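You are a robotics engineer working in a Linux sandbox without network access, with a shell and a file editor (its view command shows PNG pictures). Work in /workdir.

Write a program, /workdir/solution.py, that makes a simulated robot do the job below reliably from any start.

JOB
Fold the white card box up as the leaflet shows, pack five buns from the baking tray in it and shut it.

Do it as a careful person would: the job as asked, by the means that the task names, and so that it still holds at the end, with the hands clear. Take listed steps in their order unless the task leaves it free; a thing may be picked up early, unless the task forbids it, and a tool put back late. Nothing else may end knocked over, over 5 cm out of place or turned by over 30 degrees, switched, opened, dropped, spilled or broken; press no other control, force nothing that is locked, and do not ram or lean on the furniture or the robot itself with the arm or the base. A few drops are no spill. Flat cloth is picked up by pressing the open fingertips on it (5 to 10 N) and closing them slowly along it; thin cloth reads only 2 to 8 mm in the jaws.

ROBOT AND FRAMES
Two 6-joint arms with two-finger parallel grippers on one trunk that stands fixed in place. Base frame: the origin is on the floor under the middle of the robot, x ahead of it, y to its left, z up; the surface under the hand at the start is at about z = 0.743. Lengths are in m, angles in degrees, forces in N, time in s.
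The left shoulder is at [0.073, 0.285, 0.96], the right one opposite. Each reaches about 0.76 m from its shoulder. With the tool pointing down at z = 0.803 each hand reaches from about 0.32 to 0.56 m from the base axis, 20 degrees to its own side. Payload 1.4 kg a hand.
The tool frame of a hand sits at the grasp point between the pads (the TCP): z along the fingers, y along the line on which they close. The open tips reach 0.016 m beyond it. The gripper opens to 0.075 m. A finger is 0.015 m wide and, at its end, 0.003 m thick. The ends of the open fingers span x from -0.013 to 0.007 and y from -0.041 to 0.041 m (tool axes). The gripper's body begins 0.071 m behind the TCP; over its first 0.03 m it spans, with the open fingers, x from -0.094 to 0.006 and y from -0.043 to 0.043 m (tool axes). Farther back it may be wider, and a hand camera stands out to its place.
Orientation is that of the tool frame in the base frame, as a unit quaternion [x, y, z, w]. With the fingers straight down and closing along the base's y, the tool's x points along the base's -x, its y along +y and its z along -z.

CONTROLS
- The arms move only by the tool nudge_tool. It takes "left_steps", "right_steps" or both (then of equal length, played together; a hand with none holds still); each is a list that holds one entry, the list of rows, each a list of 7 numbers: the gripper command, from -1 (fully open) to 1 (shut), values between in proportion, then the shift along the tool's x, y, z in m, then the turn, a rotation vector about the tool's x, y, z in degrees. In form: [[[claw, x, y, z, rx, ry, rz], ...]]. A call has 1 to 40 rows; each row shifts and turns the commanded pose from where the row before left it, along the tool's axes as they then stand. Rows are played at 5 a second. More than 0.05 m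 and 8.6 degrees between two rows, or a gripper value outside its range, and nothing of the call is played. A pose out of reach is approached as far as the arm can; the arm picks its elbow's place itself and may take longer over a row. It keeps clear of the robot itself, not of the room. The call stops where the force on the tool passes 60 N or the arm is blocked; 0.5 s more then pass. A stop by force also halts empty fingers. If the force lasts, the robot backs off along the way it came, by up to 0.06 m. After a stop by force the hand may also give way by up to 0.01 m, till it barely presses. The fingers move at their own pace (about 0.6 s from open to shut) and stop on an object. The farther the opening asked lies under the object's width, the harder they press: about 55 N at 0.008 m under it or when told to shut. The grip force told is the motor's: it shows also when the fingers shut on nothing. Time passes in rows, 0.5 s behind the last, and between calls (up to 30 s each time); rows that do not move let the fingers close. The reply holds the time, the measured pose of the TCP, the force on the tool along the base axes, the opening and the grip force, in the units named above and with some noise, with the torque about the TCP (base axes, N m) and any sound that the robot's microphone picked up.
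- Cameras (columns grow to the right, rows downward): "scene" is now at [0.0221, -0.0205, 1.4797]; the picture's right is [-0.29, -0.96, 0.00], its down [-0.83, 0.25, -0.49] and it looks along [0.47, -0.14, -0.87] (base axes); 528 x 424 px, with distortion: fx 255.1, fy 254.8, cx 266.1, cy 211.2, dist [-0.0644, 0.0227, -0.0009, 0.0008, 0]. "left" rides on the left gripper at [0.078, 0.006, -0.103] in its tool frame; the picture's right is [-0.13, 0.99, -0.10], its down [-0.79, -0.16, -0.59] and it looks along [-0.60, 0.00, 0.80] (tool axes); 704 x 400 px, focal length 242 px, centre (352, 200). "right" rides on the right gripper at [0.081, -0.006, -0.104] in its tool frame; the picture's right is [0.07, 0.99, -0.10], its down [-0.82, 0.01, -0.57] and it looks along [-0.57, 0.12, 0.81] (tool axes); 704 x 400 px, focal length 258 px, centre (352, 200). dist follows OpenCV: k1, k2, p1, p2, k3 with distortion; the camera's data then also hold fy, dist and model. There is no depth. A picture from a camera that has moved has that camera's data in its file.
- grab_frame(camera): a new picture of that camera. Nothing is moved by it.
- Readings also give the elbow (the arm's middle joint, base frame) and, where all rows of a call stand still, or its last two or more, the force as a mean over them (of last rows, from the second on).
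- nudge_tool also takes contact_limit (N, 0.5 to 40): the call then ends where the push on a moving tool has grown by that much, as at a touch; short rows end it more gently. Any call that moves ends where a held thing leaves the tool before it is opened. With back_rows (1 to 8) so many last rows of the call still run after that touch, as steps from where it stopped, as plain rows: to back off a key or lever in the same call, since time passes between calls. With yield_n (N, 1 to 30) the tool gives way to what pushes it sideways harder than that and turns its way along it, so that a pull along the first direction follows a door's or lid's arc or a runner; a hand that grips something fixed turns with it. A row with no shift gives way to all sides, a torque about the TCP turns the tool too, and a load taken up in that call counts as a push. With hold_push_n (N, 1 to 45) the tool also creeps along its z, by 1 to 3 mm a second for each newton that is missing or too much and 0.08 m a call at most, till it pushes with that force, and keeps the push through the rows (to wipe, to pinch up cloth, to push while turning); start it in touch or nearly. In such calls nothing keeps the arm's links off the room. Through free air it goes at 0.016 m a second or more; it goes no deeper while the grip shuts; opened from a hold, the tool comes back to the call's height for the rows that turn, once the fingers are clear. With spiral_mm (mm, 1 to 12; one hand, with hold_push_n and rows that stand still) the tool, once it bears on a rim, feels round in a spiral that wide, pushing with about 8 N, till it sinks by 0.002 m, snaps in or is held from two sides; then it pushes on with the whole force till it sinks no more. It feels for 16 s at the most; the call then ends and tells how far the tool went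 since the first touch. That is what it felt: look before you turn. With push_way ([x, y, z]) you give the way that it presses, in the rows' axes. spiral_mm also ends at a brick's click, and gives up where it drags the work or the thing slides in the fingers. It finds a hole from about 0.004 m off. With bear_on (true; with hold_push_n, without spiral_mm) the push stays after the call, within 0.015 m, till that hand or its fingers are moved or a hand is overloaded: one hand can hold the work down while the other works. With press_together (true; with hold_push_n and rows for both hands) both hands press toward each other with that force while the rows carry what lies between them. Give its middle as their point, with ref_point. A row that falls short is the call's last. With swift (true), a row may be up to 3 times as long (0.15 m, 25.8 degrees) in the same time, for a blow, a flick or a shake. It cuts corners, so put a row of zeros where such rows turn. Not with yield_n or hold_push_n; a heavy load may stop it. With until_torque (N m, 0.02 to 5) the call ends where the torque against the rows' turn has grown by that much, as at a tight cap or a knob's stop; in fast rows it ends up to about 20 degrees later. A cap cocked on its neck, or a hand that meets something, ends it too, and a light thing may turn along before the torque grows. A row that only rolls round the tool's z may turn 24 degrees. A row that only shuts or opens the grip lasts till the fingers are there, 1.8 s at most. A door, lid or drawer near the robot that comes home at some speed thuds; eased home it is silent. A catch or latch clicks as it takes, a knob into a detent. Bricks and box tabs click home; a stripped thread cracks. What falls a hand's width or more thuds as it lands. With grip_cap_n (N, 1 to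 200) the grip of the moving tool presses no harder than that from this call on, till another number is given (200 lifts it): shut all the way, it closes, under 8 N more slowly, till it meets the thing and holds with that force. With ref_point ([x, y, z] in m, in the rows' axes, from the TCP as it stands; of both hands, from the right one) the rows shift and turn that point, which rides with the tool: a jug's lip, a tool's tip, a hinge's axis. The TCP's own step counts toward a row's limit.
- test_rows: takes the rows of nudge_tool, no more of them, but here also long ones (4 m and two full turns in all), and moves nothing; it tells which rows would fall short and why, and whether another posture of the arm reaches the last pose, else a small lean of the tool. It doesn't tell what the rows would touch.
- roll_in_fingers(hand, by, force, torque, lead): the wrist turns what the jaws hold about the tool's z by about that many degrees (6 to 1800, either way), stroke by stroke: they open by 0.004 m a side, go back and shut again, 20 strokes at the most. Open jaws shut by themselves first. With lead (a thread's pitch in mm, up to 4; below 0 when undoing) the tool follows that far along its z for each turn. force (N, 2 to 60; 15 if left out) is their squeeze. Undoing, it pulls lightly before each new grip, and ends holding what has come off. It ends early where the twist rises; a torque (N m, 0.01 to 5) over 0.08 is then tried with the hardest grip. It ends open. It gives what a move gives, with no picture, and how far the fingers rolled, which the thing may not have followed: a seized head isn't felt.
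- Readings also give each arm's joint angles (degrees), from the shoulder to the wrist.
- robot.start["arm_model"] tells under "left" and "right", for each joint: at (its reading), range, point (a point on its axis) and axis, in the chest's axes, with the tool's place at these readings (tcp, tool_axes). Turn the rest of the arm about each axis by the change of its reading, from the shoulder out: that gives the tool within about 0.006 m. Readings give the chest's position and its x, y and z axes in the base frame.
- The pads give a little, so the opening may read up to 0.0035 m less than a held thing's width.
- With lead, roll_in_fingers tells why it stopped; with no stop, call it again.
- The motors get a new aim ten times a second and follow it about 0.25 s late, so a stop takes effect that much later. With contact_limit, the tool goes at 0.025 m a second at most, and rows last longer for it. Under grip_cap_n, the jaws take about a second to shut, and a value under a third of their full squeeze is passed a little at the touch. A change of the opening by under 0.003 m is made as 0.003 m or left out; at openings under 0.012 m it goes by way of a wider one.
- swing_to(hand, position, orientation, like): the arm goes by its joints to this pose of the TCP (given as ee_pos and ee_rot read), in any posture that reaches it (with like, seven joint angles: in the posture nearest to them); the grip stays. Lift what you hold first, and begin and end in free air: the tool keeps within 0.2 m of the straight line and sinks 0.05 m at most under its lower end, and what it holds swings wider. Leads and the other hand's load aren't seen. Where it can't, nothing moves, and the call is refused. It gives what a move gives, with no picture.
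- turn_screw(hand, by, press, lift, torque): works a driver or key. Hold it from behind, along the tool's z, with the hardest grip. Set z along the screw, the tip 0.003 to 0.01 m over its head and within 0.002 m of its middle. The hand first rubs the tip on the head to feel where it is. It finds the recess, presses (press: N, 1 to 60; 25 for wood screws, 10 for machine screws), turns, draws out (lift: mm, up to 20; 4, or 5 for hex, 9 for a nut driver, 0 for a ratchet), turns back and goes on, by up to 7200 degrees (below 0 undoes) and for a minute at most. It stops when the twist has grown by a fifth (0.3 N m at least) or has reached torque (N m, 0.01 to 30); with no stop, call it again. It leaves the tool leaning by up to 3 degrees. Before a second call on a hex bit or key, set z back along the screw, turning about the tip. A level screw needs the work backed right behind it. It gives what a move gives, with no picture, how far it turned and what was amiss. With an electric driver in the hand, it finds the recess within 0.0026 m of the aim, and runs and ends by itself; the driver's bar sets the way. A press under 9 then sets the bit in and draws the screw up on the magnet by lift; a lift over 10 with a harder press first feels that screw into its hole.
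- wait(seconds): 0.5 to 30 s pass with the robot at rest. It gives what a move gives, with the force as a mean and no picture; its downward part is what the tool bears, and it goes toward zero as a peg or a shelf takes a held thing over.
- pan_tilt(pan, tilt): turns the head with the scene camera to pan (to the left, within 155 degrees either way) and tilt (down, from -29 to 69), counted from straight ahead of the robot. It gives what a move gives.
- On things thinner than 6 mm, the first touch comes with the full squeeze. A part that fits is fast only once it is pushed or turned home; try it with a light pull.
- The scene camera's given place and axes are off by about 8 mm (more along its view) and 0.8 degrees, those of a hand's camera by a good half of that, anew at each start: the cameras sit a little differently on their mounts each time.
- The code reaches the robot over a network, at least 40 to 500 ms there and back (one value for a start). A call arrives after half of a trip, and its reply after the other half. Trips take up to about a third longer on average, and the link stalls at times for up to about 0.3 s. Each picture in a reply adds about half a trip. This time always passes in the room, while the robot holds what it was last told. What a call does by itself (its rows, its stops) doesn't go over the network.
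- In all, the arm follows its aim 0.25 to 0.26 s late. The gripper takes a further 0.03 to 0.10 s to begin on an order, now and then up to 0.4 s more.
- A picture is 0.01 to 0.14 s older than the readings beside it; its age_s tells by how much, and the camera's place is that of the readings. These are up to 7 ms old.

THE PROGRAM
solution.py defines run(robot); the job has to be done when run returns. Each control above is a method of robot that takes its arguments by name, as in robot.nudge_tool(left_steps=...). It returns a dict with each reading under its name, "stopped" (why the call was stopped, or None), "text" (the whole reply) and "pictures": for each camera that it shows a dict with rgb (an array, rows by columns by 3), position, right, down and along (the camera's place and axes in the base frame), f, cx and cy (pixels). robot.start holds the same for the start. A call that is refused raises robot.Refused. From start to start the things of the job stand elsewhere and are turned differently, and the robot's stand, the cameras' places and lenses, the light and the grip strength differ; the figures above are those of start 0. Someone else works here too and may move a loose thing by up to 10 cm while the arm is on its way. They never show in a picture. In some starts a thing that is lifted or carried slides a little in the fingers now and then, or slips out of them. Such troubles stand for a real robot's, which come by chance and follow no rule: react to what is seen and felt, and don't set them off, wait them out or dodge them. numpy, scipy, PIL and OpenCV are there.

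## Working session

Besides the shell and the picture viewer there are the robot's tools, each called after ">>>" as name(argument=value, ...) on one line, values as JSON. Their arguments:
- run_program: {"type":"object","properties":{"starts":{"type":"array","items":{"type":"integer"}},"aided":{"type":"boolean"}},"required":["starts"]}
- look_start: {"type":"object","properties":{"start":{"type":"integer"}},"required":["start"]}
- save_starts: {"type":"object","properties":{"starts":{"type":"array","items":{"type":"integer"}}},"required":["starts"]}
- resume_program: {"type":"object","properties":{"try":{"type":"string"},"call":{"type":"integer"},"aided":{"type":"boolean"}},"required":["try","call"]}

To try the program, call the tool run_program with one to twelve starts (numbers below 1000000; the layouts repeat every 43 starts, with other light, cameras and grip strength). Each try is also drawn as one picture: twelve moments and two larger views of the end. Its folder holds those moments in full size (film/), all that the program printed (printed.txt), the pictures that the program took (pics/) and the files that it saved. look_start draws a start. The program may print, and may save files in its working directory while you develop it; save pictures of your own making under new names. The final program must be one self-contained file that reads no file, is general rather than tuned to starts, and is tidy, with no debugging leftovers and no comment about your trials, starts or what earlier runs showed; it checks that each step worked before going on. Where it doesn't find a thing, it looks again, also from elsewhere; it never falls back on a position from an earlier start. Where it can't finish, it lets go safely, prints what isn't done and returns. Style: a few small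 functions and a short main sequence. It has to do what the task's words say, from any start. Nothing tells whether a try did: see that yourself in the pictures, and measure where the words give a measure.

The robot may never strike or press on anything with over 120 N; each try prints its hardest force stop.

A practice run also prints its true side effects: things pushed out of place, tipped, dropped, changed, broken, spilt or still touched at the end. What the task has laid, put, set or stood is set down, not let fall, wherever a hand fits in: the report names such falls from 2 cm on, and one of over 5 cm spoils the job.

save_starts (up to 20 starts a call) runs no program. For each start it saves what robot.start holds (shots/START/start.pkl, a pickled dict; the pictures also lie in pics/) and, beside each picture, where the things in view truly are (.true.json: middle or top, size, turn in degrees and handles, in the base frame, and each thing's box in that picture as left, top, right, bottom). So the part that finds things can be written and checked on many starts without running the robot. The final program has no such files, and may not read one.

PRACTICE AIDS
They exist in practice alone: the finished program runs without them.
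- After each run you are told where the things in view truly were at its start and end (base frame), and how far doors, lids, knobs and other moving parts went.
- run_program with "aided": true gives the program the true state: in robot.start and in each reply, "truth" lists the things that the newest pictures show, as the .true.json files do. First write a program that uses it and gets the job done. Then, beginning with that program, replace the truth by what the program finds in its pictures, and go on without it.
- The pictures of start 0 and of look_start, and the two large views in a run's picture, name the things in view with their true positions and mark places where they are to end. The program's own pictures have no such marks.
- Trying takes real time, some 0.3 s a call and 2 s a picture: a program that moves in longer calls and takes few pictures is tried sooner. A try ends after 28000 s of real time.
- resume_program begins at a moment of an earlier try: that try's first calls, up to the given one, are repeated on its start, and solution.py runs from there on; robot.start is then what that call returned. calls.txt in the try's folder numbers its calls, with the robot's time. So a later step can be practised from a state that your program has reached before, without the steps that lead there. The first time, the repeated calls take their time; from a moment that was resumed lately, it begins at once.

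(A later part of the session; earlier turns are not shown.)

```bash
cd /workdir && cat see.py
```

```text
# ---------------------------------------------------------------- seeing

FINGER = [(x, y, z) for z, xs, ys in ((-3, (-9, 8), (35, 43)), (35, (-9, 36), (35, 56)), (90, (-14, 80), (35, 76))) for x in xs for y in ys]
GRIPPER = [FINGER, np.multiply(FINGER, [1, -1, 1]), [(x, y, z) for x in (-14, 95) for y in (-76, 76) for z in (80, 125)]]
TABLE = 742
PLAY = (0.15, 0.2, 0.25, 0.4, 0.5, 0.3)  # degrees by which the joints' offsets change from pose to pose
SLACK = np.array([0.5, 0.4, 0.6, 3, 3, 3])  # and how large they may be
SLOTS = [[(x, -92.4), (x + 35.5, -92.4), (x + 35.5, -88.3), (x, -88.3)] for x in (-68.5, 33)]


def unit(vectors):
    return vectors / (norm(vectors, axis=-1, keepdims=True) + 1e-9)


def pick(image, pixels):
    return cv2.remap(image, np.float32(pixels), None, cv2.INTER_LINEAR)


def marks_on(name):
    """Points on a panel's edges as rows of x, y, the edge's direction, and whether it is a crease."""
    hinges = [(x, y, -sin(heading), cos(heading)) for parent, (x, y, heading), _ in PANELS.values() if parent == name]
    rows = []
    for loop in [PANELS[name][2]] + ([slot[::-1] for slot in SLOTS] if name == "base" else []):
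        for a, b in zip(np.array(loop, float), np.roll(loop, -1, axis=0)):
            way = (b - a) / norm(b - a)
            for point in a + np.arange(3, norm(b - a) - 2, 4)[:, None] * way:
                if all(abs((point[0] - x) * dx + (point[1] - y) * dy) > 0.01 for x, y, dx, dy in hinges):
                    rows.append([*point, *way, name != "base" and point[1] == 0])
    return np.array(rows)


MARKS = {name: marks_on(name) for name in PANELS}


def edges_of(box, eye, names=PANELS):
    """The marks on the faces that look at the eye: places, directions (card on the left), and crease flags."""
    parts = []
    for name in names:
        frame, marks = box.panel(name), MARKS[name]
        face = np.sign(frame[:3, Z] @ (eye - frame[:3, 3]))
        parts.append(np.c_[frame[:3, 3] + marks[:, :2] @ frame[:3, :2].T + 1.5 * face * frame[:3, Z],
                           face * marks[:, 2:4] @ frame[:3, :2].T, marks[:, 4] * (1 if abs(box.angles[name]) < 12 and name not in ("wall top", "inner wall") else 2)])
    parts = np.concatenate(parts)
    return parts[:, :3], parts[:, 3:6], parts[:, 6]


def first_hit(box, eye, points):
    """How far behind (+) or before (-) each point its line of sight first meets the box, in mm."""
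    nearest = np.full(len(points), np.inf)
    for name, (_, _, outline) in PANELS.items():
        to_panel = inv(box.panel(name))
        start, rays = carry(to_panel, eye), (points - eye) @ to_panel[:3, :3].T
        part = (1.5 * np.sign(start[Z]) - start[Z]) / (rays[:, Z] + 1e-9)
        hull = cv2.convexHull(np.float32(outline))[:, 0]
        normals = (np.roll(hull, -1, axis=0) - hull) @ [[0, -1], [1, 0]]
        within = ((start + part[:, None] * rays)[:, :2] @ normals.T < (hull * normals).sum(1)).all(1) & (part > 0)
        nearest[within] = np.minimum(nearest, part)[within]
    return (nearest - 1) * norm(points - eye, axis=1)


class View:
    def __init__(self, picture, arm=None):
        self.arm, self.rgb, self.play = arm, np.asarray(picture["rgb"]), np.zeros(6)
        self.soft = cv2.GaussianBlur(np.float32(self.rgb), (0, 0), 0.9) + 15
        self.hazy = cv2.GaussianBlur(self.soft.mean(2), (0, 0), 1.4)
        self.lens = np.array([[picture["f"], 0, picture["cx"] - 0.5], [0, picture.get("fy", picture["f"]), picture["cy"] - 0.5], [0, 0, 1]])
        self.dist = np.array(picture.get("dist", [0] * 5), float)
        self.mount = shift(*np.multiply(1000, picture["position"]))
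        self.mount[:3, :3] = Rotation.from_matrix(np.transpose([picture[axis] for axis in ("right", "down", "along")])).as_matrix()
        self.clear = np.ones(self.rgb.shape[:2], np.float32)
        if arm:
            self.mount, self.q = arm.bracket @ inv(arm.reading()) @ arm.drift @ self.mount, arm.joints(arm.reading())
            for part in GRIPPER:
                self.hide(self.pixels(part, self.mount))
            other = carry(arm.other.pose(), np.concatenate([[(0, 0, 0), (45, -40, 220), (45, 40, 220)], GRIPPER[2]]))
            if carry(inv(self.camera()), other)[:, Z].min() > -40:
                self.hide(self.pixels(other))

    def hide(self, pixels):
        cv2.fillConvexPoly(self.clear, cv2.convexHull(np.int32(pixels)), 0)

    def camera(self):
        return self.arm.forward(self.q + self.arm.usual + self.play) @ self.mount if self.arm else self.mount

    def pixels(self, points, camera=None):
        seen = carry(inv(self.camera() if camera is None else camera), points)
        x, y = np.clip(seen[:, :2] / np.maximum(seen[:, 2:], 1), -4, 4).T
        (k1, k2, p1, p2, k3), r2 = self.dist, x * x + y * y
        gain = 1 + r2 * (k1 + r2 * (k2 + r2 * k3)) + 2 * p1 * y + 2 * p2 * x
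        return np.c_[x * gain + p2 * r2, y * gain + p1 * r2, np.ones(len(x))] @ self.lens[:2].T

    def on_level(self, pixels, z):
        camera = self.camera()
        flat = cv2.undistortPoints(np.float64(pixels).reshape(-1, 1, 2), self.lens, self.dist)[:, 0]
        rays = np.c_[flat, np.ones(len(flat))] @ camera[:3, :3].T
        return camera[:3, 3] + rays * (z - camera[Z, 3]) / rays[:, 2:]

    def marks(self, box, names=PANELS, camera=None):
        """Each mark's pixel, outward direction, kind (0 edge on card, 1 crease, 2 none, 3 outline), and whether it is in sight."""
        camera = self.camera() if camera is None else camera
        eye = camera[:3, 3]
        points, ways, kinds = edges_of(box, eye, names)
        pixels = self.pixels(points, camera)
        across = unit((self.pixels(points + ways, camera) - pixels) @ [[0, 1], [-1, 0]])
        kinds[(kinds == 0) & np.isinf(first_hit(box, eye, points + 6 * unit(np.cross(ways, eye - points))))] = 3
        return pixels, across, np.int32(kinds), (first_hit(box, eye, points) > -4) & (kinds != 2) & (pick(self.clear, pixels[None])[0] > 0.99)

    def cardness(self, box):
        """How near each pixel comes to the colour that the box has in this picture."""
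        spots = np.concatenate([carry(box.panel(name), np.pad(0.6 * marks[:, :2] + 0.4 * marks[:, :2].mean(0), ((0, 0), (0, 1)))) for name, marks in MARKS.items()])
        spots = self.pixels(spots)[None]
        colours = np.r_[pick(self.soft, spots)[pick(self.clear, spots) > 0.99], [[200, 200, 200]]]
        shade = np.log(self.soft / np.float32(np.median(colours[colours.min(1) >= np.median(colours.min(1))], axis=0)))
        dimming = shade.mean(2)
        return np.exp(-16 * ((shade - dimming[..., None]) ** 2).sum(2)) * np.clip(5 * (dimming + 1.1), 0, 1)

    def profiles(self, box, steps, names=PANELS):
        """Across each mark in sight, how much the picture looks like that edge at each step (pixels)."""
        pixels, across, kinds, in_sight = self.marks(box, names)
        sample = lambda image, off: pick(image, pixels[:, None] + across[:, None] * (steps + off)[:, None])
        grooved, outermost = kinds[:, None] == 1, kinds[:, None] == 3
        strength = np.where(grooved, sample(self.hazy, 5) + sample(self.hazy, -5) - 2 * sample(self.hazy, 0), norm(sample(self.soft, 1) - sample(self.soft, -1), axis=-1))
        peaks = (strength > np.roll(strength, 1, axis=1)) & (strength >= np.roll(strength, -1, axis=1)) & (abs(steps) < steps[-1])
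        peaks &= in_sight[:, None] & (sample(self.clear, -4) * sample(self.clear, 4) > 0.99)
        likely = np.where(grooved, sample(self.card, 0), sample(self.card, -3) * (1 - 0.7 * outermost * sample(self.card, 3)))
        return pixels, across, in_sight, peaks * likely * strength / (sample(self.hazy, 0) + 1)


def slopes_of(view, box, place, state, names):
    """How each mark's pixel moves with each number of the state."""
    eye, moves = view.camera()[:3, 3], []
    for nudge in np.eye(len(state) + 1)[:, :-1]:
        place(state + 0.01 * nudge)
        moves.append(view.pixels(edges_of(box, eye, names)[0]))
    return 100 * (np.array(moves[:-1]) - moves[-1])


def fit_roughly(view, box, place, state, names):
    """Search widely for the state that has card inside the box's outline and none outside."""
    dice, spread = np.random.default_rng(0), 2.0
    for blur in (14, 10, 7, 5, 4, 3):
        place(state)
        pixels, across, kinds, in_sight = view.marks(box, names)
        used = np.flatnonzero(in_sight & (kinds == 3))[::2]
        if len(used) < 10:
            break
        tries = spread * dice.normal(size=(3000, len(state))) * dice.random((3000, 1)) ** 0.5
        spots = pixels[used] + np.tensordot(tries, slopes_of(view, box, place, state, names)[:, used], 1)
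        card, reach = cv2.GaussianBlur(view.card, (0, 0), blur / 1.5), blur * across[used]
        scores = ((pick(card, spots - reach) - pick(card, spots + reach)) * pick(view.clear, spots + reach)).sum(1) - 0.3 * ((state + tries) ** 2).sum(1)
        state, spread = state + tries[scores.argmax()], 0.65 * spread
    return state


def fit(views, box, place, state, names):
    """Refine the state till the box's edges lie on those in the views. Returns the share of them that were found."""
    for slack in (0.5, 0.3, 0.15, 0.05, 0, 0):
        rows, errors, count, steps = [], [], 0, np.linspace(-1, 1, 61) * (4 + 30 * slack)
        for view in views:
            place(state)
            _, across, in_sight, likeness = view.profiles(box, steps, names)
            slopes = (slopes_of(view, box, place, state, names) * across).sum(2).T
            likeness = likeness * np.exp(-(steps / (2 * slack * norm(slopes, axis=1, keepdims=True) + 3)) ** 4)
            found = likeness.max(1) > 0.07 + 0.15 * slack
            rows.append(slopes[found])
            errors.append(steps[likeness.argmax(1)][found])
            count += in_sight.sum()
        rows, errors, change = np.concatenate(rows), np.concatenate(errors), 0 * state
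        for scale in np.geomspace(1 + 15 * slack, 0.7 + 3 * slack, 8):
            weights = 0.25 / (scale ** 2 + (errors - rows @ change) ** 2)
            change = np.linalg.solve(rows.T * weights @ rows + np.eye(len(state)), rows.T * weights @ errors - state)
        state = state + change
    place(state)
    return (abs(errors - rows @ change) < 1.5).sum() / max(count, 60)


def true_up_bracket(arm, views):
    """Shift the hand camera so that the open fingertips lie where it sees them, dark in all the views."""
    tips, view, seen = np.array([[-5.2, -39, 0], [-5.2, 39, 0]]), views[0], []
    brightest = np.max([view.rgb for view in views], axis=(0, 3))
    for tip, behind in zip(view.pixels(tips, view.mount), view.pixels(tips + [3, 0, 10], view.mount)):
        ahead = (tip - behind) / norm(tip - behind)
        patch = cv2.resize(cv2.getRectSubPix(brightest, (71, 71), tuple(tip)), None, fx=4, fy=4, interpolation=cv2.INTER_CUBIC)
        dark = np.uint8(patch < np.percentile(patch, [8, 55]).mean())
        blobs = cv2.connectedComponents(cv2.morphologyEx(dark, cv2.MORPH_OPEN, cv2.getStructuringElement(cv2.MORPH_ELLIPSE, (15, 15))))[1]
        finger = (np.argwhere(blobs == 1 + np.bincount(blobs[-1], minlength=2)[1:].argmax())[:, ::-1] + 0.5) / 4 - 35.5 + tip
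        reach = finger @ ahead
        end = finger[reach > reach.max() - 2].mean(0)
        seen.append(end + ahead * (reach.max() - end @ ahead))
    move = shift(*least_squares(lambda by: (view.pixels(tips, shift(*by) @ view.mount) - seen).ravel(), np.zeros(3)).x)
    arm.bracket = move @ arm.bracket
    for view in views:
        view.mount = move @ view.mount


def glance(arm):
    arm.view = View(arm.robot.grab_frame(camera=arm.side)["pictures"][arm.side], arm)
    return arm.view


def views_from(arm, spots):
    """A view from each of the spots for which the arm has room."""
    for spot in spots:
        with suppress(Failed):
            arm.travel(spot, spot[Z, 3]).to().go()
            yield glance(arm)


def match(views, box, moved, rise=0, slack=(0,) * 6, loose=(), names=PANELS):
    """Fit the box's pose, the angles of the loose creases and the arm's joint offsets to the views.
    `moved`, `rise` and `slack` tell how far off the box's place, its height and the offsets may be."""
    arm, pose, angles = views[0].arm, box.pose, dict(box.angles)
    usual, plays = arm.usual if arm else 0, np.concatenate([view.play / PLAY for view in views])
    doubt = np.r_[moved, moved, rise, min(moved / 3, 3), slack, PLAY * len(views), [4] * len(loose)]

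    def place(state):
        numbers = state * doubt
        box.pose = pose @ shift(*numbers[:3]) @ turn(Z, numbers[3])
        box.angles.update({name: angles[name] + more for name, more in zip(loose, numbers[10 + len(plays):])})
        if arm:
            arm.usual = usual + numbers[4:10]
            for view, play in zip(views, numbers[10:10 + len(plays)].reshape(-1, 6)):
                view.play = play

    state = np.r_[np.zeros(10), plays, np.zeros(len(loose))]
    for view in views:
        view.card = view.cardness(box)
    if moved > 3 and len(views) == 1:
        state = fit_roughly(views[0], box, place, state, names)
    return fit(views, box, place, state, names)


def support(views, box, name, angle, expected):
    """How well the views, and what is expected, bear out that a crease stands at this angle."""
    box.angles[name], total = angle, -min(2, ((angle - expected) / 20) ** 2)
    cut = np.concatenate([MARKS[part][:, 4] for part in carried_by(name)]) == 0
    for view in views:
        _, _, in_sight, likeness = view.profiles(box, np.linspace(-2.5, 2.5, 11), carried_by(name))
        total += (np.minimum(likeness.max(1), 0.2) - 0.06)[in_sight & cut].sum()
    return total


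def locate(view, box, loose=()):
    """Find the box in a view by its steady panels, near where it was or else farther off."""
    before, steady = box.pose, [name for name in PANELS if not any(name in carried_by(other) for other in loose)]
    for moved in (6, 20, 45):
        view.share = match([view], box, moved, names=steady)
        if view.share > 0.5:
            return True
        box.pose, view.play = before, np.zeros(6)
    return False


def read_angles(views, box, loose):
    for name in loose:
        expected = box.angles[name]
        box.angles[name] = max(range(-2, 102, 2), key=lambda angle: support(views, box, name, angle, expected))
    return match(views, box, 2, loose=loose)


def viewpoints(arm, box, loose):
    """Poses near the hand's own from which it sees the box, and how the loose creases stand; the best first, and well apart."""
    def worth(pose):
        camera = pose @ arm.view.mount
        pixels, across, kinds, in_sight = arm.view.marks(box, camera=camera)
        ways = edges_of(box, camera[:3, 3])[1][in_sight & (kinds == 3), :2]
        worth = math.log(1 + np.linalg.eigvalsh(ways.T @ ways)[0]) - norm((pose - arm.aim)[:3, 3]) / 250
        for name, more in itertools.product(loose, (-16, 16)):
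            box.angles[name] += more
            moves = ((arm.view.pixels(edges_of(box, camera[:3, 3])[0], camera) - pixels) * across).sum(1)
            box.angles[name] -= more
            worth += 0.6 * math.log(4 + (np.minimum(moves ** 2, 144) * np.where(kinds == 3, 1, 0.3))[in_sight].sum())
        return worth

    raised = shift(z=max(0, box.level(95) - arm.aim[Z, 3])) @ arm.aim
    poses = [shift(x, y) @ raised for x in (-120, -60, 0, 60) for y in (-140, -70, 0, 70, 140)]
    apart = lambda pose: norm((pose - arm.other.aim)[:2, 3])
    poses = [pose for pose in poses if apart(pose) >= min(220, apart(raised))]
    poses = sorted((pose for pose in poses if arm.ease([pose]) > 3 and 240 < pose[X, 3] < max(500, raised[X, 3] + 1)), key=worth)
    while poses:
        yield poses[-1]
        poses = [pose for pose in poses if abs(pose - poses[-1])[:2, 3].min() > 1]


def look(arm, box, loose=()):
    """Bring the box's pose up to date and, from two places, the angles of the loose creases."""
    views = []
    for view in views_from(arm, viewpoints(arm, box, loose)):
        if locate(view, box, loose):
            views.append(view)
        if len(views) > bool(loose):
            share = read_angles(views, box, loose)
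            arm.correct(view.play / 2)
            return share
    raise Failed("the box is not to be seen")


def approach(arm, box, pose, level=80, width=OPEN, grip=200):
    """Go to a pose close to the box, follow if that has moved, and take out what is left of the errors."""
    spot = inv(box.pose) @ pose
    for _ in range(3):
        arm.travel(box.pose @ spot, box.level(level), width).to().go(grip)
        before = box.pose
        if locate(glance(arm), box):
            arm.correct(arm.view.play)
        if box.is_at(before, 12):
            return arm.view.share
    raise Failed("the box does not stay in its place")


def from_above(view, z, pitch=4):
    """The picture laid onto a level, and the place of each of its pixels."""
    places = np.stack(np.meshgrid(np.arange(0, 900, pitch), np.arange(-640, 880, pitch), [z], indexing="ij"), -1)[:, :, 0]
    pixels = np.float32(view.pixels(places.reshape(-1, 3))).reshape(*places.shape[:2], 2)
    return cv2.remap(view.rgb, pixels, None, cv2.INTER_LINEAR), places


def find_blank(view, box):
    """Search the table for the flat box's outline, white on its inner side."""
    image, places = from_above(view, TABLE)
    white = np.minimum(np.float32(image.min(2)) / (image.max(2) + np.float32(40)), 0.62)
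    slopes, guesses = np.gradient(cv2.GaussianBlur(white, (0, 0), 1.2)), []
    slopes /= norm(slopes, axis=0) + 0.01
    for heading in range(-60, 61, 3):
        blank, shape = Box(turn(Z, heading)), np.zeros((201, 201), np.float32)
        for name in PANELS:
            cv2.fillPoly(shape, [np.int32(blank.corners(name)[:, 1::-1] / 4 + 100.5)], 1)
        scores = sum(cv2.filter2D(slope, -1, outline) for slope, outline in zip(slopes, np.gradient(shape)))
        guesses.append((scores.max(), heading, *places[np.unravel_index(scores.argmax(), scores.shape)]))
    _, heading, *place = max(guesses)
    box.pose = shift(*place) @ turn(Z, heading)
    return match([view], box, 3, 3)


def calibrate(arm, box, spots):
    """Learn the arm's joint offsets, and the box's pose by that arm, from several views."""
    views, arm.usual = [], np.zeros(6)
    for spot in spots:
        arm.travel(arm.over(shift(*box.pose[:3, 3]) @ spot, 0), box.level(110)).to().go()
        views.append(glance(arm))
    true_up_bracket(arm, views)
    for count, view in enumerate(views, 1):
        match([view], box, 20 / count, 8 / count, SLACK / count)
        share = match(views[:count], box, 15, 6, SLACK)
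    arm.correct(0)
    return share


class Table:
    """What the head camera tells of the table: how far it reaches and where it is bare."""

    def __init__(self, robot):
        robot.pan_tilt(pan=8, tilt=58)
        self.robot, self.drift = robot, np.eye(4)

    def view(self):
        view = View(self.robot.grab_frame(camera="scene")["pictures"]["scene"])
        view.mount = self.drift @ view.mount
        return view

    def chart(self, view, box):
        """Note how deep each place lies in other things, and how far beyond the edge."""
        image, places = from_above(view, box.level(0))
        self.origin, tint = places[0, 0], np.log(cv2.GaussianBlur(np.float32(image), (0, 0), 1) + 50)
        tint -= 0.85 * tint.mean(2, keepdims=True)
        under = np.zeros(image.shape[:2], np.uint8)
        for name in PANELS:
            cv2.fillPoly(under, [np.int32((box.corners(name) - self.origin)[:, 1::-1] / 4)], 1)
        away = distance_transform_edt(1 - under, 4)
        wood = np.median(tint[(away > 8) & (away < 50) & (places[..., X] > box.pose[X, 3] - 40)], axis=0)
        contrast = norm(np.median(tint[away == 0], axis=0) - wood)
        even = norm(np.concatenate(np.gradient(tint, axis=(0, 1)), 2), axis=2) < 0.12 * contrast
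        unlike = norm(tint - wood, axis=2) / contrast
        parts, _ = label(binary_opening(even & (unlike < 0.8), iterations=2))
        bare = np.isin(parts, 1 + np.flatnonzero(np.bincount(parts[(away < 40) & (unlike < 0.3)])[1:] > 150))
        top = cv2.fillConvexPoly(0 * under, cv2.convexHull(np.argwhere(bare)[:, ::-1]), 1)
        things = binary_opening((top > 0) & ~bare & (away > 10), iterations=6)
        self.beyond = np.float32(distance_transform_edt(1 - top, 4))
        self.within = np.float32(np.maximum(0, 16 - distance_transform_edt(~things, 4)) + distance_transform_edt(things, 4))

    def station(self, box, x, y, heading, swing, footing, reach=700):
        """The pose nearest to this one, turned by `swing` at most, in which the box is clear of other things,
        on the table for `footing` mm to each side, and within `reach` of the right shoulder."""
        whole = carry(inv(box.pose), edges_of(box, box.pose[:3, 3])[0])
        low, feet = whole[whole[:, Z] < 45], [(x, y, 0) for x in (-footing, footing) for y in (-100, 200)]

        def pose(off):
            return shift(x + off[0], y + off[1], box.level(0)) @ turn(Z, heading + off[2])

        def cost(off):
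            on = lambda chart, points: pick(chart, (carry(inv(self.drift) @ pose(off), points) - self.origin)[None, :, 1::-1] / 4).max()
            return norm(np.divide(off, (30, 40, 6))) ** 2 + on(self.within, low) + on(self.beyond, feet) + max(0, norm(pose(off)[:2, 3] - (60, -300)) - reach)

        return pose(min(itertools.product(range(-60, 91, 6), range(-80, 81, 8), range(-swing, swing + 1, 3)), key=cost))
```

```bash
cd /workdir && cat fold.py
```

```text
# ---------------------------------------------------------------- folding

def park(arm):
    side = np.sign(arm.foot[Y, 3])
    arm.travel(shift(250, 500 * side, 960) @ turn(Z, 40 * side), TABLE + 100).to().go()
    arm.correct(0)


def leans(*angles, rolls=(0, 180)):
    """Turns of the hand about its closing line, either way round, that keep the camera high."""
    ways = [turn(Y, angle) @ turn(Z, roll) for angle in angles for roll in rolls]
    return [way for way in ways if way[Z, X] < sin(26)]


def stance(spot, tilt, width):
    """The hand with one tip planted on a spot, tilted about that tip."""
    return spot @ turn(X, tilt) @ shift(0, width / 2)


def lever(arm, box, name, along, way, goal, dip):
    """One stroke: plant a tip inside the crease, catch the panel's edge with the other finger and tilt.
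    Returns about how far the panel went."""
    start, flat = box.angles[name], box.angles[name] < 8
    length = depth(name) + 2 * (name == "front wall") * depth("wall top")
    inside = min((67 if flat else 64) - length * cos(max(0, start - 5)), 32 if name == "inner wall" else depth(name) + 5)
    shut = max(2 + inside * sin(goal) / sin(goal - 32), inside * cos(32) + depth(name) * cos(goal - 32))
    bite = [(-dip, 20, 11), (0, 12, 20), (3, 4, 30), (7, 4, 30), (11, 4, 30), (17, 4, 22), (24, 5, 15), (32, 5, 11)]
    bend = [(0, 35, 8), (14, 8, 8), (24, 7, 8), (32, 7, 8)] if start < 30 else [(tilt, 22, 8) for tilt in (0, 14, 24, 32, 32)]

    def hand(tilt, width):
        return stance(box.crease(name) @ shift(along, -inside, 1.5), tilt, width) @ way

    def move(tilt, width, claw, press=44 if flat else 33, inward=0.12, rows=3):
        push = box.crease(name)[:3, :3] @ [0, -inward * press, -press]
        return arm.to(hand(tilt, width), claw, push, (0, -way[Y, Y] * width / 2, 0), rows=rows)

    tilt = -dip * flat
    approach(arm, box, shift(z=25) @ hand(tilt, OPEN))
    arm.to(shift(z=10) @ hand(tilt, OPEN)).to(hand(tilt, OPEN), step=4)
    move(tilt, OPEN, OPEN, inward=0).go()
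    for tilt, closing, grip in bite if flat else bend:
        move(tilt, min(67, arm.opening()), max(shut, arm.opening() - closing)).go(grip)
    width = arm.opening()
    move(tilt, width, arm.width, rows=8)
    for part in (0.25, 0.5, 0.75, 1):
        opened = width + (OPEN - width) * min(1, 1.5 * part)
        move(tilt * (1 - 0.8 * part), opened, opened, 22, 0, 1)
    arm.to().to(shift(z=15) @ arm.aim).to().go(grip)
    return 42 if flat else 32 + math.degrees(math.acos(np.clip((width - inside * cos(32)) / length, -0.35, 1)))


def crease(arm, box, name, along, goal, enough):
    """Lever a panel up toward `goal` degrees, stroke by stroke, till it springs back no further than `enough`."""
    dips, station = itertools.cycle((3.5, 2, 5)), box.pose
    for stroke in range(10):
        if box.angles[name] > enough - 2 * max(0, stroke - 3):
            return
        if not box.is_at(station, 35):
            slide(arm, box, station)
        spot = box.crease(name) @ shift(along, -25, 1.5)
        poses = [stance(spot, -5, OPEN), stance(spot, 0, OPEN) @ shift(z=80), stance(spot, 32, OPEN), stance(spot, 32, 20)]
        way = arm.handiest(poses, [way @ turn(Y, -5) @ shift(-15) for way in leans(0, 10, -10, 20, -20)], 4)
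        box.angles[name] = 0.57 * lever(arm, box, name, along, way, goal, next(dips))
        look(arm, box, [name])
    raise Failed(f"the {name} would not fold")


def draw(arm, box, goal):
    """Feel down for the flat box and draw it to the goal under the fingertips."""
    arm.travel(shift(z=-65) @ arm.over(shift(*carry(box.pose, [0, 50, 80])), 0), box.level(80), 0).go(30)
    for _ in range(4):
        arm.to(shift(z=arm.pose()[Z, 3] - arm.aim[Z, 3] - 5) @ arm.aim, push=(0, 0, -10), step=4).go(30)
    way = (goal - box.pose)[:2, 3]
    arm.to(arm.over(shift(*way) @ arm.aim, 0), push=(*5 * unit(way), -12), step=10).to(shift(z=20) @ arm.aim).go(30)


def slide(arm, box, goal):
    """Take the box by a raised side and slide it to the goal."""
    holds = [inv(box.pose) @ box.panel(name) @ shift(along, 32) @ turn(X, -90) @ turn(X, (90 - box.angles[name]) / 2) @ way
             for way in leans(0, 15, -15) for along in (0, 45, -45) for name in ("left side", "right side") if box.angles[name] > 55]
    if box.is_at(goal, 15) or not holds:
        return
    hold = arm.handiest([box.pose, goal, shift(z=50) @ box.pose, shift(z=50) @ goal], holds)
    arm.travel(box.pose @ hold, box.level(80), 30).to(width=0, rows=4).go(30)
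    start, way = box.pose, twist(inv(box.pose) @ goal)
    for part in np.linspace(0, 1, 5):
        arm.to(start @ untwist(way * part) @ shift(z=1) @ hold, step=15)
    arm.to().to(width=30, rows=3).to(arm.aim @ shift(z=45)).to(width=OPEN, rows=2).go(30)
    box.pose = goal
    look(arm, box)
    if not box.is_at(goal, 30):
        raise Failed("the box did not come along")


def pin(arm, box, spots, press=15):
    """Hold the box down with both tips, at the first of these spots that comes easily."""
    spot = box.pose @ arm.handiest([box.pose, shift(z=70) @ box.pose], spots)
    arm.travel(shift(z=14) @ spot, box.level(70), 0).to(spot, step=4).to(push=(0, 0, -press)).go(30)


def fold_ear(arm, box, name, peak, enough=68):
    """Take an ear by its faces and roll it in about its crease, well past square."""
    side, up = PANELS[name][0], np.sign(PANELS[name][2][1][0])

    def hold(angle, stand=85):
        posed = Box(box.pose)
        posed.angles.update({side: stand, name: angle})
        spot = carry(posed.panel(name), [33 * up, 40, 0])
        posed.angles[side] = np.interp(angle, (10, 50), (90 if "right" in side else 85, 85))
        return shift(*spot - posed.panel(name)[:3, 3]) @ posed.panel(name) @ turn(Y, 90 * up)

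    def farthest(way):
        return next((angle - 5 for angle in range(int(start), peak, 5) if arm.ease([hold(angle) @ way]) < 2), peak)

    for _ in range(5):
        if box.angles[name] > enough:
            return
        start, stand = box.angles[name], box.angles[side]
        way = max(turn(Z, 90), turn(Z, -90), key=farthest)
        end = farthest(way)
        arm.travel(shift(*box.pose[:3, Y] * 150 * ("front" in name) + (0, 0, 60)) @ hold(start, stand) @ way, box.level(90), 34)
        arm.travel(hold(start, stand) @ way, box.level(75), 34).to(width=0, rows=5).go(40)
        for angle in [*np.linspace(start, end, 20), *[end] * 18, *np.linspace(end, 0.6 * end, 8)]:
            arm.to(hold(angle) @ way)
        arm.to(hold(angle, stand + 3) @ way).to(width=25, rows=3).to(shift(z=40) @ arm.aim).go(40)
        box.angles[name] = angle
        look(arm, box, [name])
    raise Failed(f"the {name} would not fold")


def roll_front(arm, box):
    """Raise the front wall with the outer finger, turn the inner wall down over the ears with the other,
    and press its tabs home with the body of the hand."""
    def hand(y, z, tilt, width, lean=22):
        return stance(box.pose @ shift(55, y - 96.5, z), tilt, width) @ turn(Y, -lean) @ turn(Z, 180)

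    sweep = [(-57 * cos(a) + 20 * cos(max(a, 55)) - 2, 57 * sin(a) - 20 * sin(max(a, 55)), max(35, a - 40), OPEN) for a in np.linspace(box.angles["front wall"] - 3, 86, 6)]
    sweep += [(3, 37, 46, OPEN), (3, 37, 46, OPEN), (-3, 38, 46, 58), (-4, 38, 42, 45), (-5, 38, 26, 39), (-5, 42, 8, 34)]
    approach(arm, box, hand(*sweep[0]) @ shift(0, 10, 55), 110)
    arm.to(hand(*sweep[0]) @ shift(0, 8)).go()
    for step in sweep:
        arm.to(hand(*step), step[3], arm.needed_push(20), rows=3).go(40)
    for z, width, press in (42, 32, 6), (40, 32, 12), (35, 32, 18), (30, 32, 24), (25, 32, 28), (20, 28, 24):
        arm.to(hand(-5, z, 0, width), width, (0, 2, -press), rows=4).go(40)
    for width, press in [(22, 20), (15, 24)] + [(0, 14), (13, 23), (0, 14), (13, 27), (10, 42), (0, 42), (0, 14), (13, 27)] * 12:
        if not arm.clicked:
            arm.to(hand(-2, 12, 0, max(width - 3, 10), 27), width, (0, 0, -press), (94, 0, 87), rows=5).go(30)
    arm.to().to(width=36, rows=3).to(shift(z=60) @ arm.aim).go(8)


def lid_at(box, angle):
    """The lid's frame when the back wall and the lid are folded by `angle` together."""
    return box.crease("back wall") @ turn(X, min(angle, 90)) @ shift(0, depth("back wall")) @ turn(X, max(0, angle - 90))


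def raise_back(arm, box, peak=94):
    """Lift the lid by its flap, so that the back wall's crease gives."""
    def hold(angle):
        return lid_at(box, angle) @ shift(0, depth("lid")) @ turn(X, box.angles["lid flap"] - angle / 10) @ shift(0, 20) @ turn(X, -90)

    way = arm.handiest([shift(z=40) @ hold(0) @ shift(z=35), hold(0), hold(peak)], [turn(Y, -lean) for lean in (15, 25, 35)])
    arm.travel(hold(0) @ shift(z=35) @ way, box.level(80), 26).to(hold(0) @ way, step=10).to(width=0, rows=5).go(30)
    for angle in [*np.linspace(0, peak, 9)[1:], peak, peak, *np.linspace(peak, 52, 4)]:
        arm.to(hold(angle) @ way, push=arm.needed_push(6), rows=3).go(30)
    arm.to().to(width=26, rows=3).to(hold(angle) @ shift(z=40) @ way).to(width=OPEN, rows=2).go(30)
    box.angles.update({"back wall": 32, "lid": 8})


def behind_lid(box, angle):
    """The open hand with one tip on the lid's back; the other comes to lie behind the back wall."""
    spot = carry(inv(box.pose) @ lid_at(box, angle), [0, np.interp(angle, (25, 70, 85, 95, 110, 140), (175, 162, 162, 95, 95, 68)), np.interp(angle, (25, 70), (-17, -2))])
    return stance(box.pose @ shift(*spot), np.interp(angle, (25, 85, 135, 162, 180), (-20, -42, -42, -30, -20)), OPEN + 6) @ turn(Y, -25)


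def swing_lid(arm, box, start, end, most=8):
    for angle in np.linspace(start, end, 2 + int(abs(end - start) / 7))[1:]:
        arm.to(behind_lid(box, angle), OPEN, arm.needed_push(most), (0, -OPEN / 2, 0), rows=2).go()


def shut(arm, helper, box):
    """Push the lid over against the helper's tips, which then tuck the flap in."""
    def front(y, z):
        return box.pose @ shift(0, y, z) @ turn(X, 45) @ turn(Y, -10)

    def on_flap(angle, flap):
        _, y, z = carry(inv(box.pose) @ lid_at(box, angle) @ shift(0, depth("lid")) @ turn(X, flap), [0, 27, -2])
        return front(y + np.interp(flap, (45, 80), (-2, 5)), max(z, 54))

    helper.travel(front(-110, 38), box.level(90), 0).to(front(-100, 38)).go(30)
    arm.travel(behind_lid(box, 22) @ shift(0, 25), box.level(200)).go(30)
    swing_lid(arm, box, 22, 156)
    helper.to(front(-130, 50)).to(front(-130, 120)).to(on_flap(156, 30)).go(30)
    for angle, flap in [*np.linspace((156, 35), (156, 102), 13), *np.linspace((156, 102), (174, 102), 10), *np.linspace((174, 95), (174, 65), 5)]:
        helper.to(on_flap(angle, flap), push=helper.needed_push(9)).go(30)
        arm.to(behind_lid(box, angle), OPEN, arm.needed_push(9), (0, OPEN / 2, 0)).go()
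    helper.to(front(-125, 90)).go(30)
    swing_lid(arm, box, 174, 184, 20)
    swing_lid(arm, box, 184, 184, 20)
    arm.to(shift(z=60) @ arm.aim, step=5).go()
```

```bash
cd /workdir && cat buns.py job.py mk.py; ls
```

```text
# ---------------------------------------------------------------- the buns

SEATS = [(37, 55), (-37, 55), (0, 5), (37, -45), (-37, -45)]
GENTLE = 3.5  # N
TIPS = 8  # height of the fingertips on a bun


def find_buns(view, box):
    """The middles of round patches of a bun's size that are pinker than what is around them; the clearest first."""
    image, places = from_above(view, box.level(15), 2)
    red, green, blue = np.log(np.float32(image) + 20).transpose(2, 0, 1)
    pink = cv2.GaussianBlur(red + 0.7 * blue - 1.7 * green, (0, 0), 1)

    def ring(radius):
        return np.sort([np.roll(pink, (round(radius / 2 * cos(a)), round(radius / 2 * sin(a))), (0, 1)) for a in range(0, 360, 18)], axis=0)

    inside, around = ring(17), ring(33)
    scores = cv2.GaussianBlur(inside[2] - around[13], (0, 0), 2) * (places[..., X] < 780) * (places[..., Y] < box.pose[Y, 3] + 170)
    peaks = np.argwhere((scores == cv2.dilate(scores, np.ones((29, 29)))) & (scores > 0.07) & (inside[10] > 0.15))
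    return [places[i, j] for i, j in sorted(peaks, key=lambda peak: -scores[tuple(peak)])][:len(SEATS)]


def beyond_walls(box, points):
    return abs(carry(inv(box.pose), points)[..., :2]).max(-1) - 91


def hand_on(arm, box, place, width, others, yaws, lean, rise):
    """The pose on a bun in this place that is within reach, keeps the fingers clear of the walls
    and the other buns, and leans about as much as asked."""
    parts = [(x, side * (width / 2 + 3 + 0.36 * z), z) for side in (-1, 1) for z in (0, 20, 45) for x in (-9, 8 + 0.8 * z)]

    def pose(way):
        return shift(*place[:2], box.level(TIPS)) @ turn(Z, way[0]) @ turn(Y, -way[1]) @ shift(-2)

    def worth(way):
        fingers = carry(pose(way), parts)
        gaps = [6, (np.sign(beyond_walls(box, place)) * beyond_walls(box, fingers)).min(), *(norm(fingers - bun, axis=1).min() - 27 for bun in others)]
        reach = min(3, arm.ease([pose(way), shift(z=rise) @ pose(way)]), arm.room(pose(way)) / 3)
        return min(gaps) + 4 * reach - abs(way[1] - lean) / 6 - abs(arm.joints(pose(way))[5]) / 60

    return pose(max(itertools.product(yaws, range(0, 41, 4)), key=worth))


def take_bun(arm, box, bun, lean):
    """Close the fingers gently on the bun that is nearest to this place."""
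    others = []
    for _ in range(4):
        hold = hand_on(arm, box, bun, 68, others, range(-180, 180, 10), lean, 65)
        arm.travel(shift(z=60) @ hold, box.level(110)).to().go()
        buns = sorted(find_buns(glance(arm), box), key=lambda other: norm(other - bun))
        if not buns:
            raise Failed("a bun is not where it was")
        settled = norm(buns[0] - bun) < 6 and (others or not buns[1:])
        bun, others = buns[0], buns[1:]
        if settled:
            break
    hold = shift(*(bun - carry(hold, [2, 0, 0]))[:2]) @ hold
    arm.to(shift(z=40) @ hold, 68, rows=3).to(hold, step=8).to(rows=2).to(width=0, rows=12).go(GENTLE)
    return hold


def move_bun(arm, box, bun, seat, seated):
    """Set a bun down on its seat, or back in its place if the way there is barred."""
    inside = beyond_walls(box, bun) < 0
    hold, rise = take_bun(arm, box, bun, 4 if inside else 20), 35 if inside else 62
    lean, heading = math.degrees(math.asin(hold[Z, X])), twist(box.pose)[5]
    down = hand_on(arm, box, carry(box.pose, [*seat, 15]), 62, seated, (heading + 90, heading - 90), lean, rise)
    down = inv(box.pose) @ shift(z=25 * abs(down[Z, X] - hold[Z, X])) @ down
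    arm.to(shift(z=12) @ hold, step=4).go(GENTLE)
    if 35 < arm.opening() < 62:
        with suppress(Failed):
            approach(arm.to(shift(z=rise) @ hold, step=12), box, shift(z=rise) @ box.pose @ down, TIPS + rise, 0, GENTLE)
            hold = box.pose @ down
        arm.travel(shift(z=rise) @ hold, box.level(TIPS + rise), 0).go(GENTLE)
    if arm.opening() > 20:
        arm.to(hold, step=7).to(rows=2).go(GENTLE)
    arm.to(width=max(55, arm.opening() + 10), rows=4).to(arm.aim @ shift(z=30), step=8).to(shift(z=35) @ arm.aim).go(GENTLE)


# ---------------------------------------------------------------- the job

LOCKED = dict.fromkeys(carried_by("front wall") + ["left side", "right side", "left front ear", "right front ear"], 89)


def fetch_the_blank(left, right, box, table):
    for draws_left in (3, 2, 1, 0):
        view = table.view()
        if find_blank(view, box) < 0.3:
            raise Failed("the flat box is not to be seen")
        table.chart(view, box)
        goal = table.station(box, 410, 230, twist(box.pose)[5], 0, 82)
        if box.is_at(goal, 25) or not draws_left:
            return
        draw(left, box, goal)
        park(left)


def calibrate_the_left_arm(left, right, box, table):
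    seen = box.pose
    calibrate(left, box, [shift(0, 70, 110) @ turn(Z, -90), shift(40, 20, 120) @ turn(Y, -20) @ turn(Z, 70), shift(-70, 120, 130) @ turn(Y, 15)])
    move = shift(*(left.reading() - left.pose())[:3, 3])
    left.rebase(move)
    box.pose = move @ box.pose
    table.drift = box.pose @ inv(seen) @ table.drift


def raise_the_sides(left, right, box, table):
    sides = [("left side", 30, 82), ("right side", -30, 64)]
    crease(left, box, *sides[int(box.pose[X, 3] < 395)][:2], 145, 60)
    for name, along, footing in sides:
        slide(left, box, table.station(box, 410, 230, -1, 3, footing))
        crease(left, box, name, along, 145, 77)


def calibrate_the_right_arm(left, right, box, table):
    known = box.pose
    left.travel(box.pose @ shift(0, 150, 130) @ turn(Z, -90), 0).go()
    calibrate(right, box, [shift(0, -170, 70) @ turn(Z, 80) @ turn(Y, -15), shift(-60, -130, 120) @ turn(X, 15) @ turn(Z, 20), shift(30, -160, 120) @ turn(X, 20) @ turn(Z, 140)])
    right.rebase(known @ inv(box.pose))
    box.pose = known


def fold_the_ears(left, right, box, table):
    slide(left, box, table.station(box, 410, 230, -1, 3, 64))
    for x, lean, names in (65, 3, ("left front ear", "left back ear")), (-58, 12, ("right back ear", "right front ear")):
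        pin(right, box, [shift(x, -183, 1.5) @ turn(Y, -lean - more) @ turn(X, 23 + more) for more in (0, 4, 8, 12)], 20)
        look(left, box)
        for name in names:
            fold_ear(left, box, name, 145 if "front" in name else 152)
    park(right.to())


def crease_the_front(left, right, box, table):
    slide(left, box, table.station(box, 410, 230, -1, 3, 64))
    crease(left, box, "inner wall", 0, 165, 74)
    crease(left, box, "front wall", 0, 90, 22)


def lock_the_front(left, right, box, table):
    if box.angles["front wall"] < 80:
        slide(left, box, table.station(box, 390, 195, -20, 6, 76, 610))
        pin(left, box, [shift(0, 10, 1.5) @ turn(X, -28) @ way for way in leans(0, 10, -10)], 30)
        roll_front(right, box)
        park(right)
        box.angles.update(LOCKED if right.clicked else {"front wall": 52, "wall top": 43, "inner wall": 70})
        look(left.to(), box, ["front wall"])
    if box.angles["front wall"] < 80:
        raise Failed("the tabs did not click home")
    box.angles.update(LOCKED)


def fold_the_wings_and_the_flap(left, right, box, table):
    slide(left, box, table.station(box, 405, 140, 2, 3, 25))
    crease(left, box, "lid flap", 0, 96, 42)
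    crease(left, box, "right lid wing", -100, 165, 84)
    slide(left, box, table.station(box, 430, 140, 0, 6, 70))
    crease(left, box, "left lid wing", 100, 165, 84)


def raise_the_back_wall(left, right, box, table):
    slide(left, box, table.station(box, 390, 130, -8, 3, 97, 590))
    left.travel(box.pose @ shift(0, 300, 100), box.level(100)).go()
    pin(right, box, [shift(0, -20, 1.5) @ turn(X, 30) @ way for way in leans(0, -10, -20)], 22)
    look(left, box, ["lid flap"])
    raise_back(left, box)
    right.to().go(30)
    park(right)
    park(left)


def pack_the_buns(left, right, box, table):
    """The right hand brings the buns in; the left one passes the first two on to the back."""
    for _ in range(16):
        view = table.view()
        locate(view, box, ["back wall"])
        buns, seated = find_buns(view, box), []
        for seat in SEATS:
            place = carry(box.pose, [*seat, 15])
            buns.sort(key=lambda bun: norm(bun - place))
            if not buns:
                raise Failed("a bun is not to be seen")
            if norm(buns[0] - place) > 11:
                break
            seated.append(buns.pop(0))
        else:
            return
        arm = left if carry(inv(box.pose), buns[0])[Y] > -90 else right
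        move_bun(arm, box, buns[0], seat if arm is left else SEATS[max(2, len(seated))], seated)
        park(arm)
    raise Failed("the buns do not stay in their places")


def shut_the_lid(left, right, box, table):
    approach(right, box, box.pose @ shift(0, -110, 100) @ turn(Z, 80) @ turn(Y, -15), 100)
    shut(left, right, box)
    box.angles.update({"back wall": 88, "lid": 92, "lid flap": 85})
    park(right)
    look(left, box, ["lid"])
    park(left)
    if box.angles["lid"] < 86:
        raise Failed("the lid sprang open")


STEPS = [fetch_the_blank, calibrate_the_left_arm, raise_the_sides, calibrate_the_right_arm, fold_the_ears, crease_the_front,
         lock_the_front, fold_the_wings_and_the_flap, raise_the_back_wall, pack_the_buns, shut_the_lid]


def let_go(*arms):
    for arm in arms:
        arm.forget()
        with suppress(Failed):
            arm.to(width=min(OPEN, arm.opening() + 20), rows=5).go()
    for arm in arms:
        with suppress(Failed):
            arm.to(arm.over(arm.aim, arm.aim[Z, 3] + 50), step=10).go()
        with suppress(Failed):
            park(arm)


def attempt(step, left, right, box, table):
    """Do a step. If it fails, let go, see anew how the box lies, and try again."""
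    for count in range(4):
        try:
            if count and step is not fetch_the_blank:
                match([table.view()], box, 40)
            if count and STEPS.index(step) in range(2, 9):
                left.travel(shift(*box.pose[:2, 3], box.level(120)) @ shift(-40, 40), 0).go()
                look(left, box, [name for name in PANELS if 8 < box.angles[name] < 70 and name != "wall top"])
            step(left, right, box, table)
            return True
        except (Failed, table.robot.Refused) as trouble:
            print(f"Trying to {step.__name__.replace('_', ' ')}: {trouble}.")
            let_go(right, left)
    return False


def run(robot):
    left, right = Arm(robot, "left"), Arm(robot, "right")
    left.other, right.other = right, left
    box, table = Box(np.eye(4)), Table(robot)
    park(left)
    park(right)
    for done, step in enumerate(STEPS):
        if not attempt(step, left, right, box, table):
            print("Not done:", ", ".join(step.__name__.replace("_", " ") for step in STEPS[done:]))
            return
# mk.py [extra.py] [first:last] [RUN CALL]
import sys,pickle,base64,zlib
A=sys.argv[1:]
extra=[a for a in A if a.endswith('.py')];span=[a for a in A if ':' in a];rest=[a for a in A if a not in extra+span]
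src=''.join(open(f).read() for f in ['core.py','see.py','fold.py','buns.py','job.py']+(['dev.py']+extra if A!=['final'] else []))
if span: src+='\nFIRST,LAST=%s,%s\n'%tuple(span[0].split(':'))
sts=[]
for r,c in zip(rest[::2],rest[1::2]):
    log=pickle.load(open(f'runs/{r}/log.pkl','rb'))
    st=[s for s in (pickle.loads(l['state']) for l in log) if s['n']==int(c)][0]
    st['table']=pickle.load(open(f'runs/{r}/table.pkl','rb'));sts.append(st)
if sts: src+='\nRESUMES=pickle.loads(zlib.decompress(base64.b64decode(%r)))\n'%base64.b64encode(zlib.compress(pickle.dumps(sts)))
open('solution.py','w').write(src)
compile(src,'s','exec')
blanks.pkl
brief.sh
buns.py
cal2.pkl
charts.py
core.py
crop.py
dev.py
dry.py
ed.py
edges.pkl
fold.py
forces.py
j.py
job.py
latch.py
lay.py
lib0.py
maps.py
marks.py
mk.py
mont.py
nt.sh
off.py
old
ov.py
pics
runs
see.py
shots
show.py
solution.py
start0
stats.py
strokes.py
t15.py
t16.py
t17.py
t18.py
t19.py
t20.py
t21.py
t22.py
t23.py
t24.py
t25.py
t26.py
t27.py
t28.py
t29.py
top.py
v
vis0.py
vis1.py
x1.py
x2.py
```

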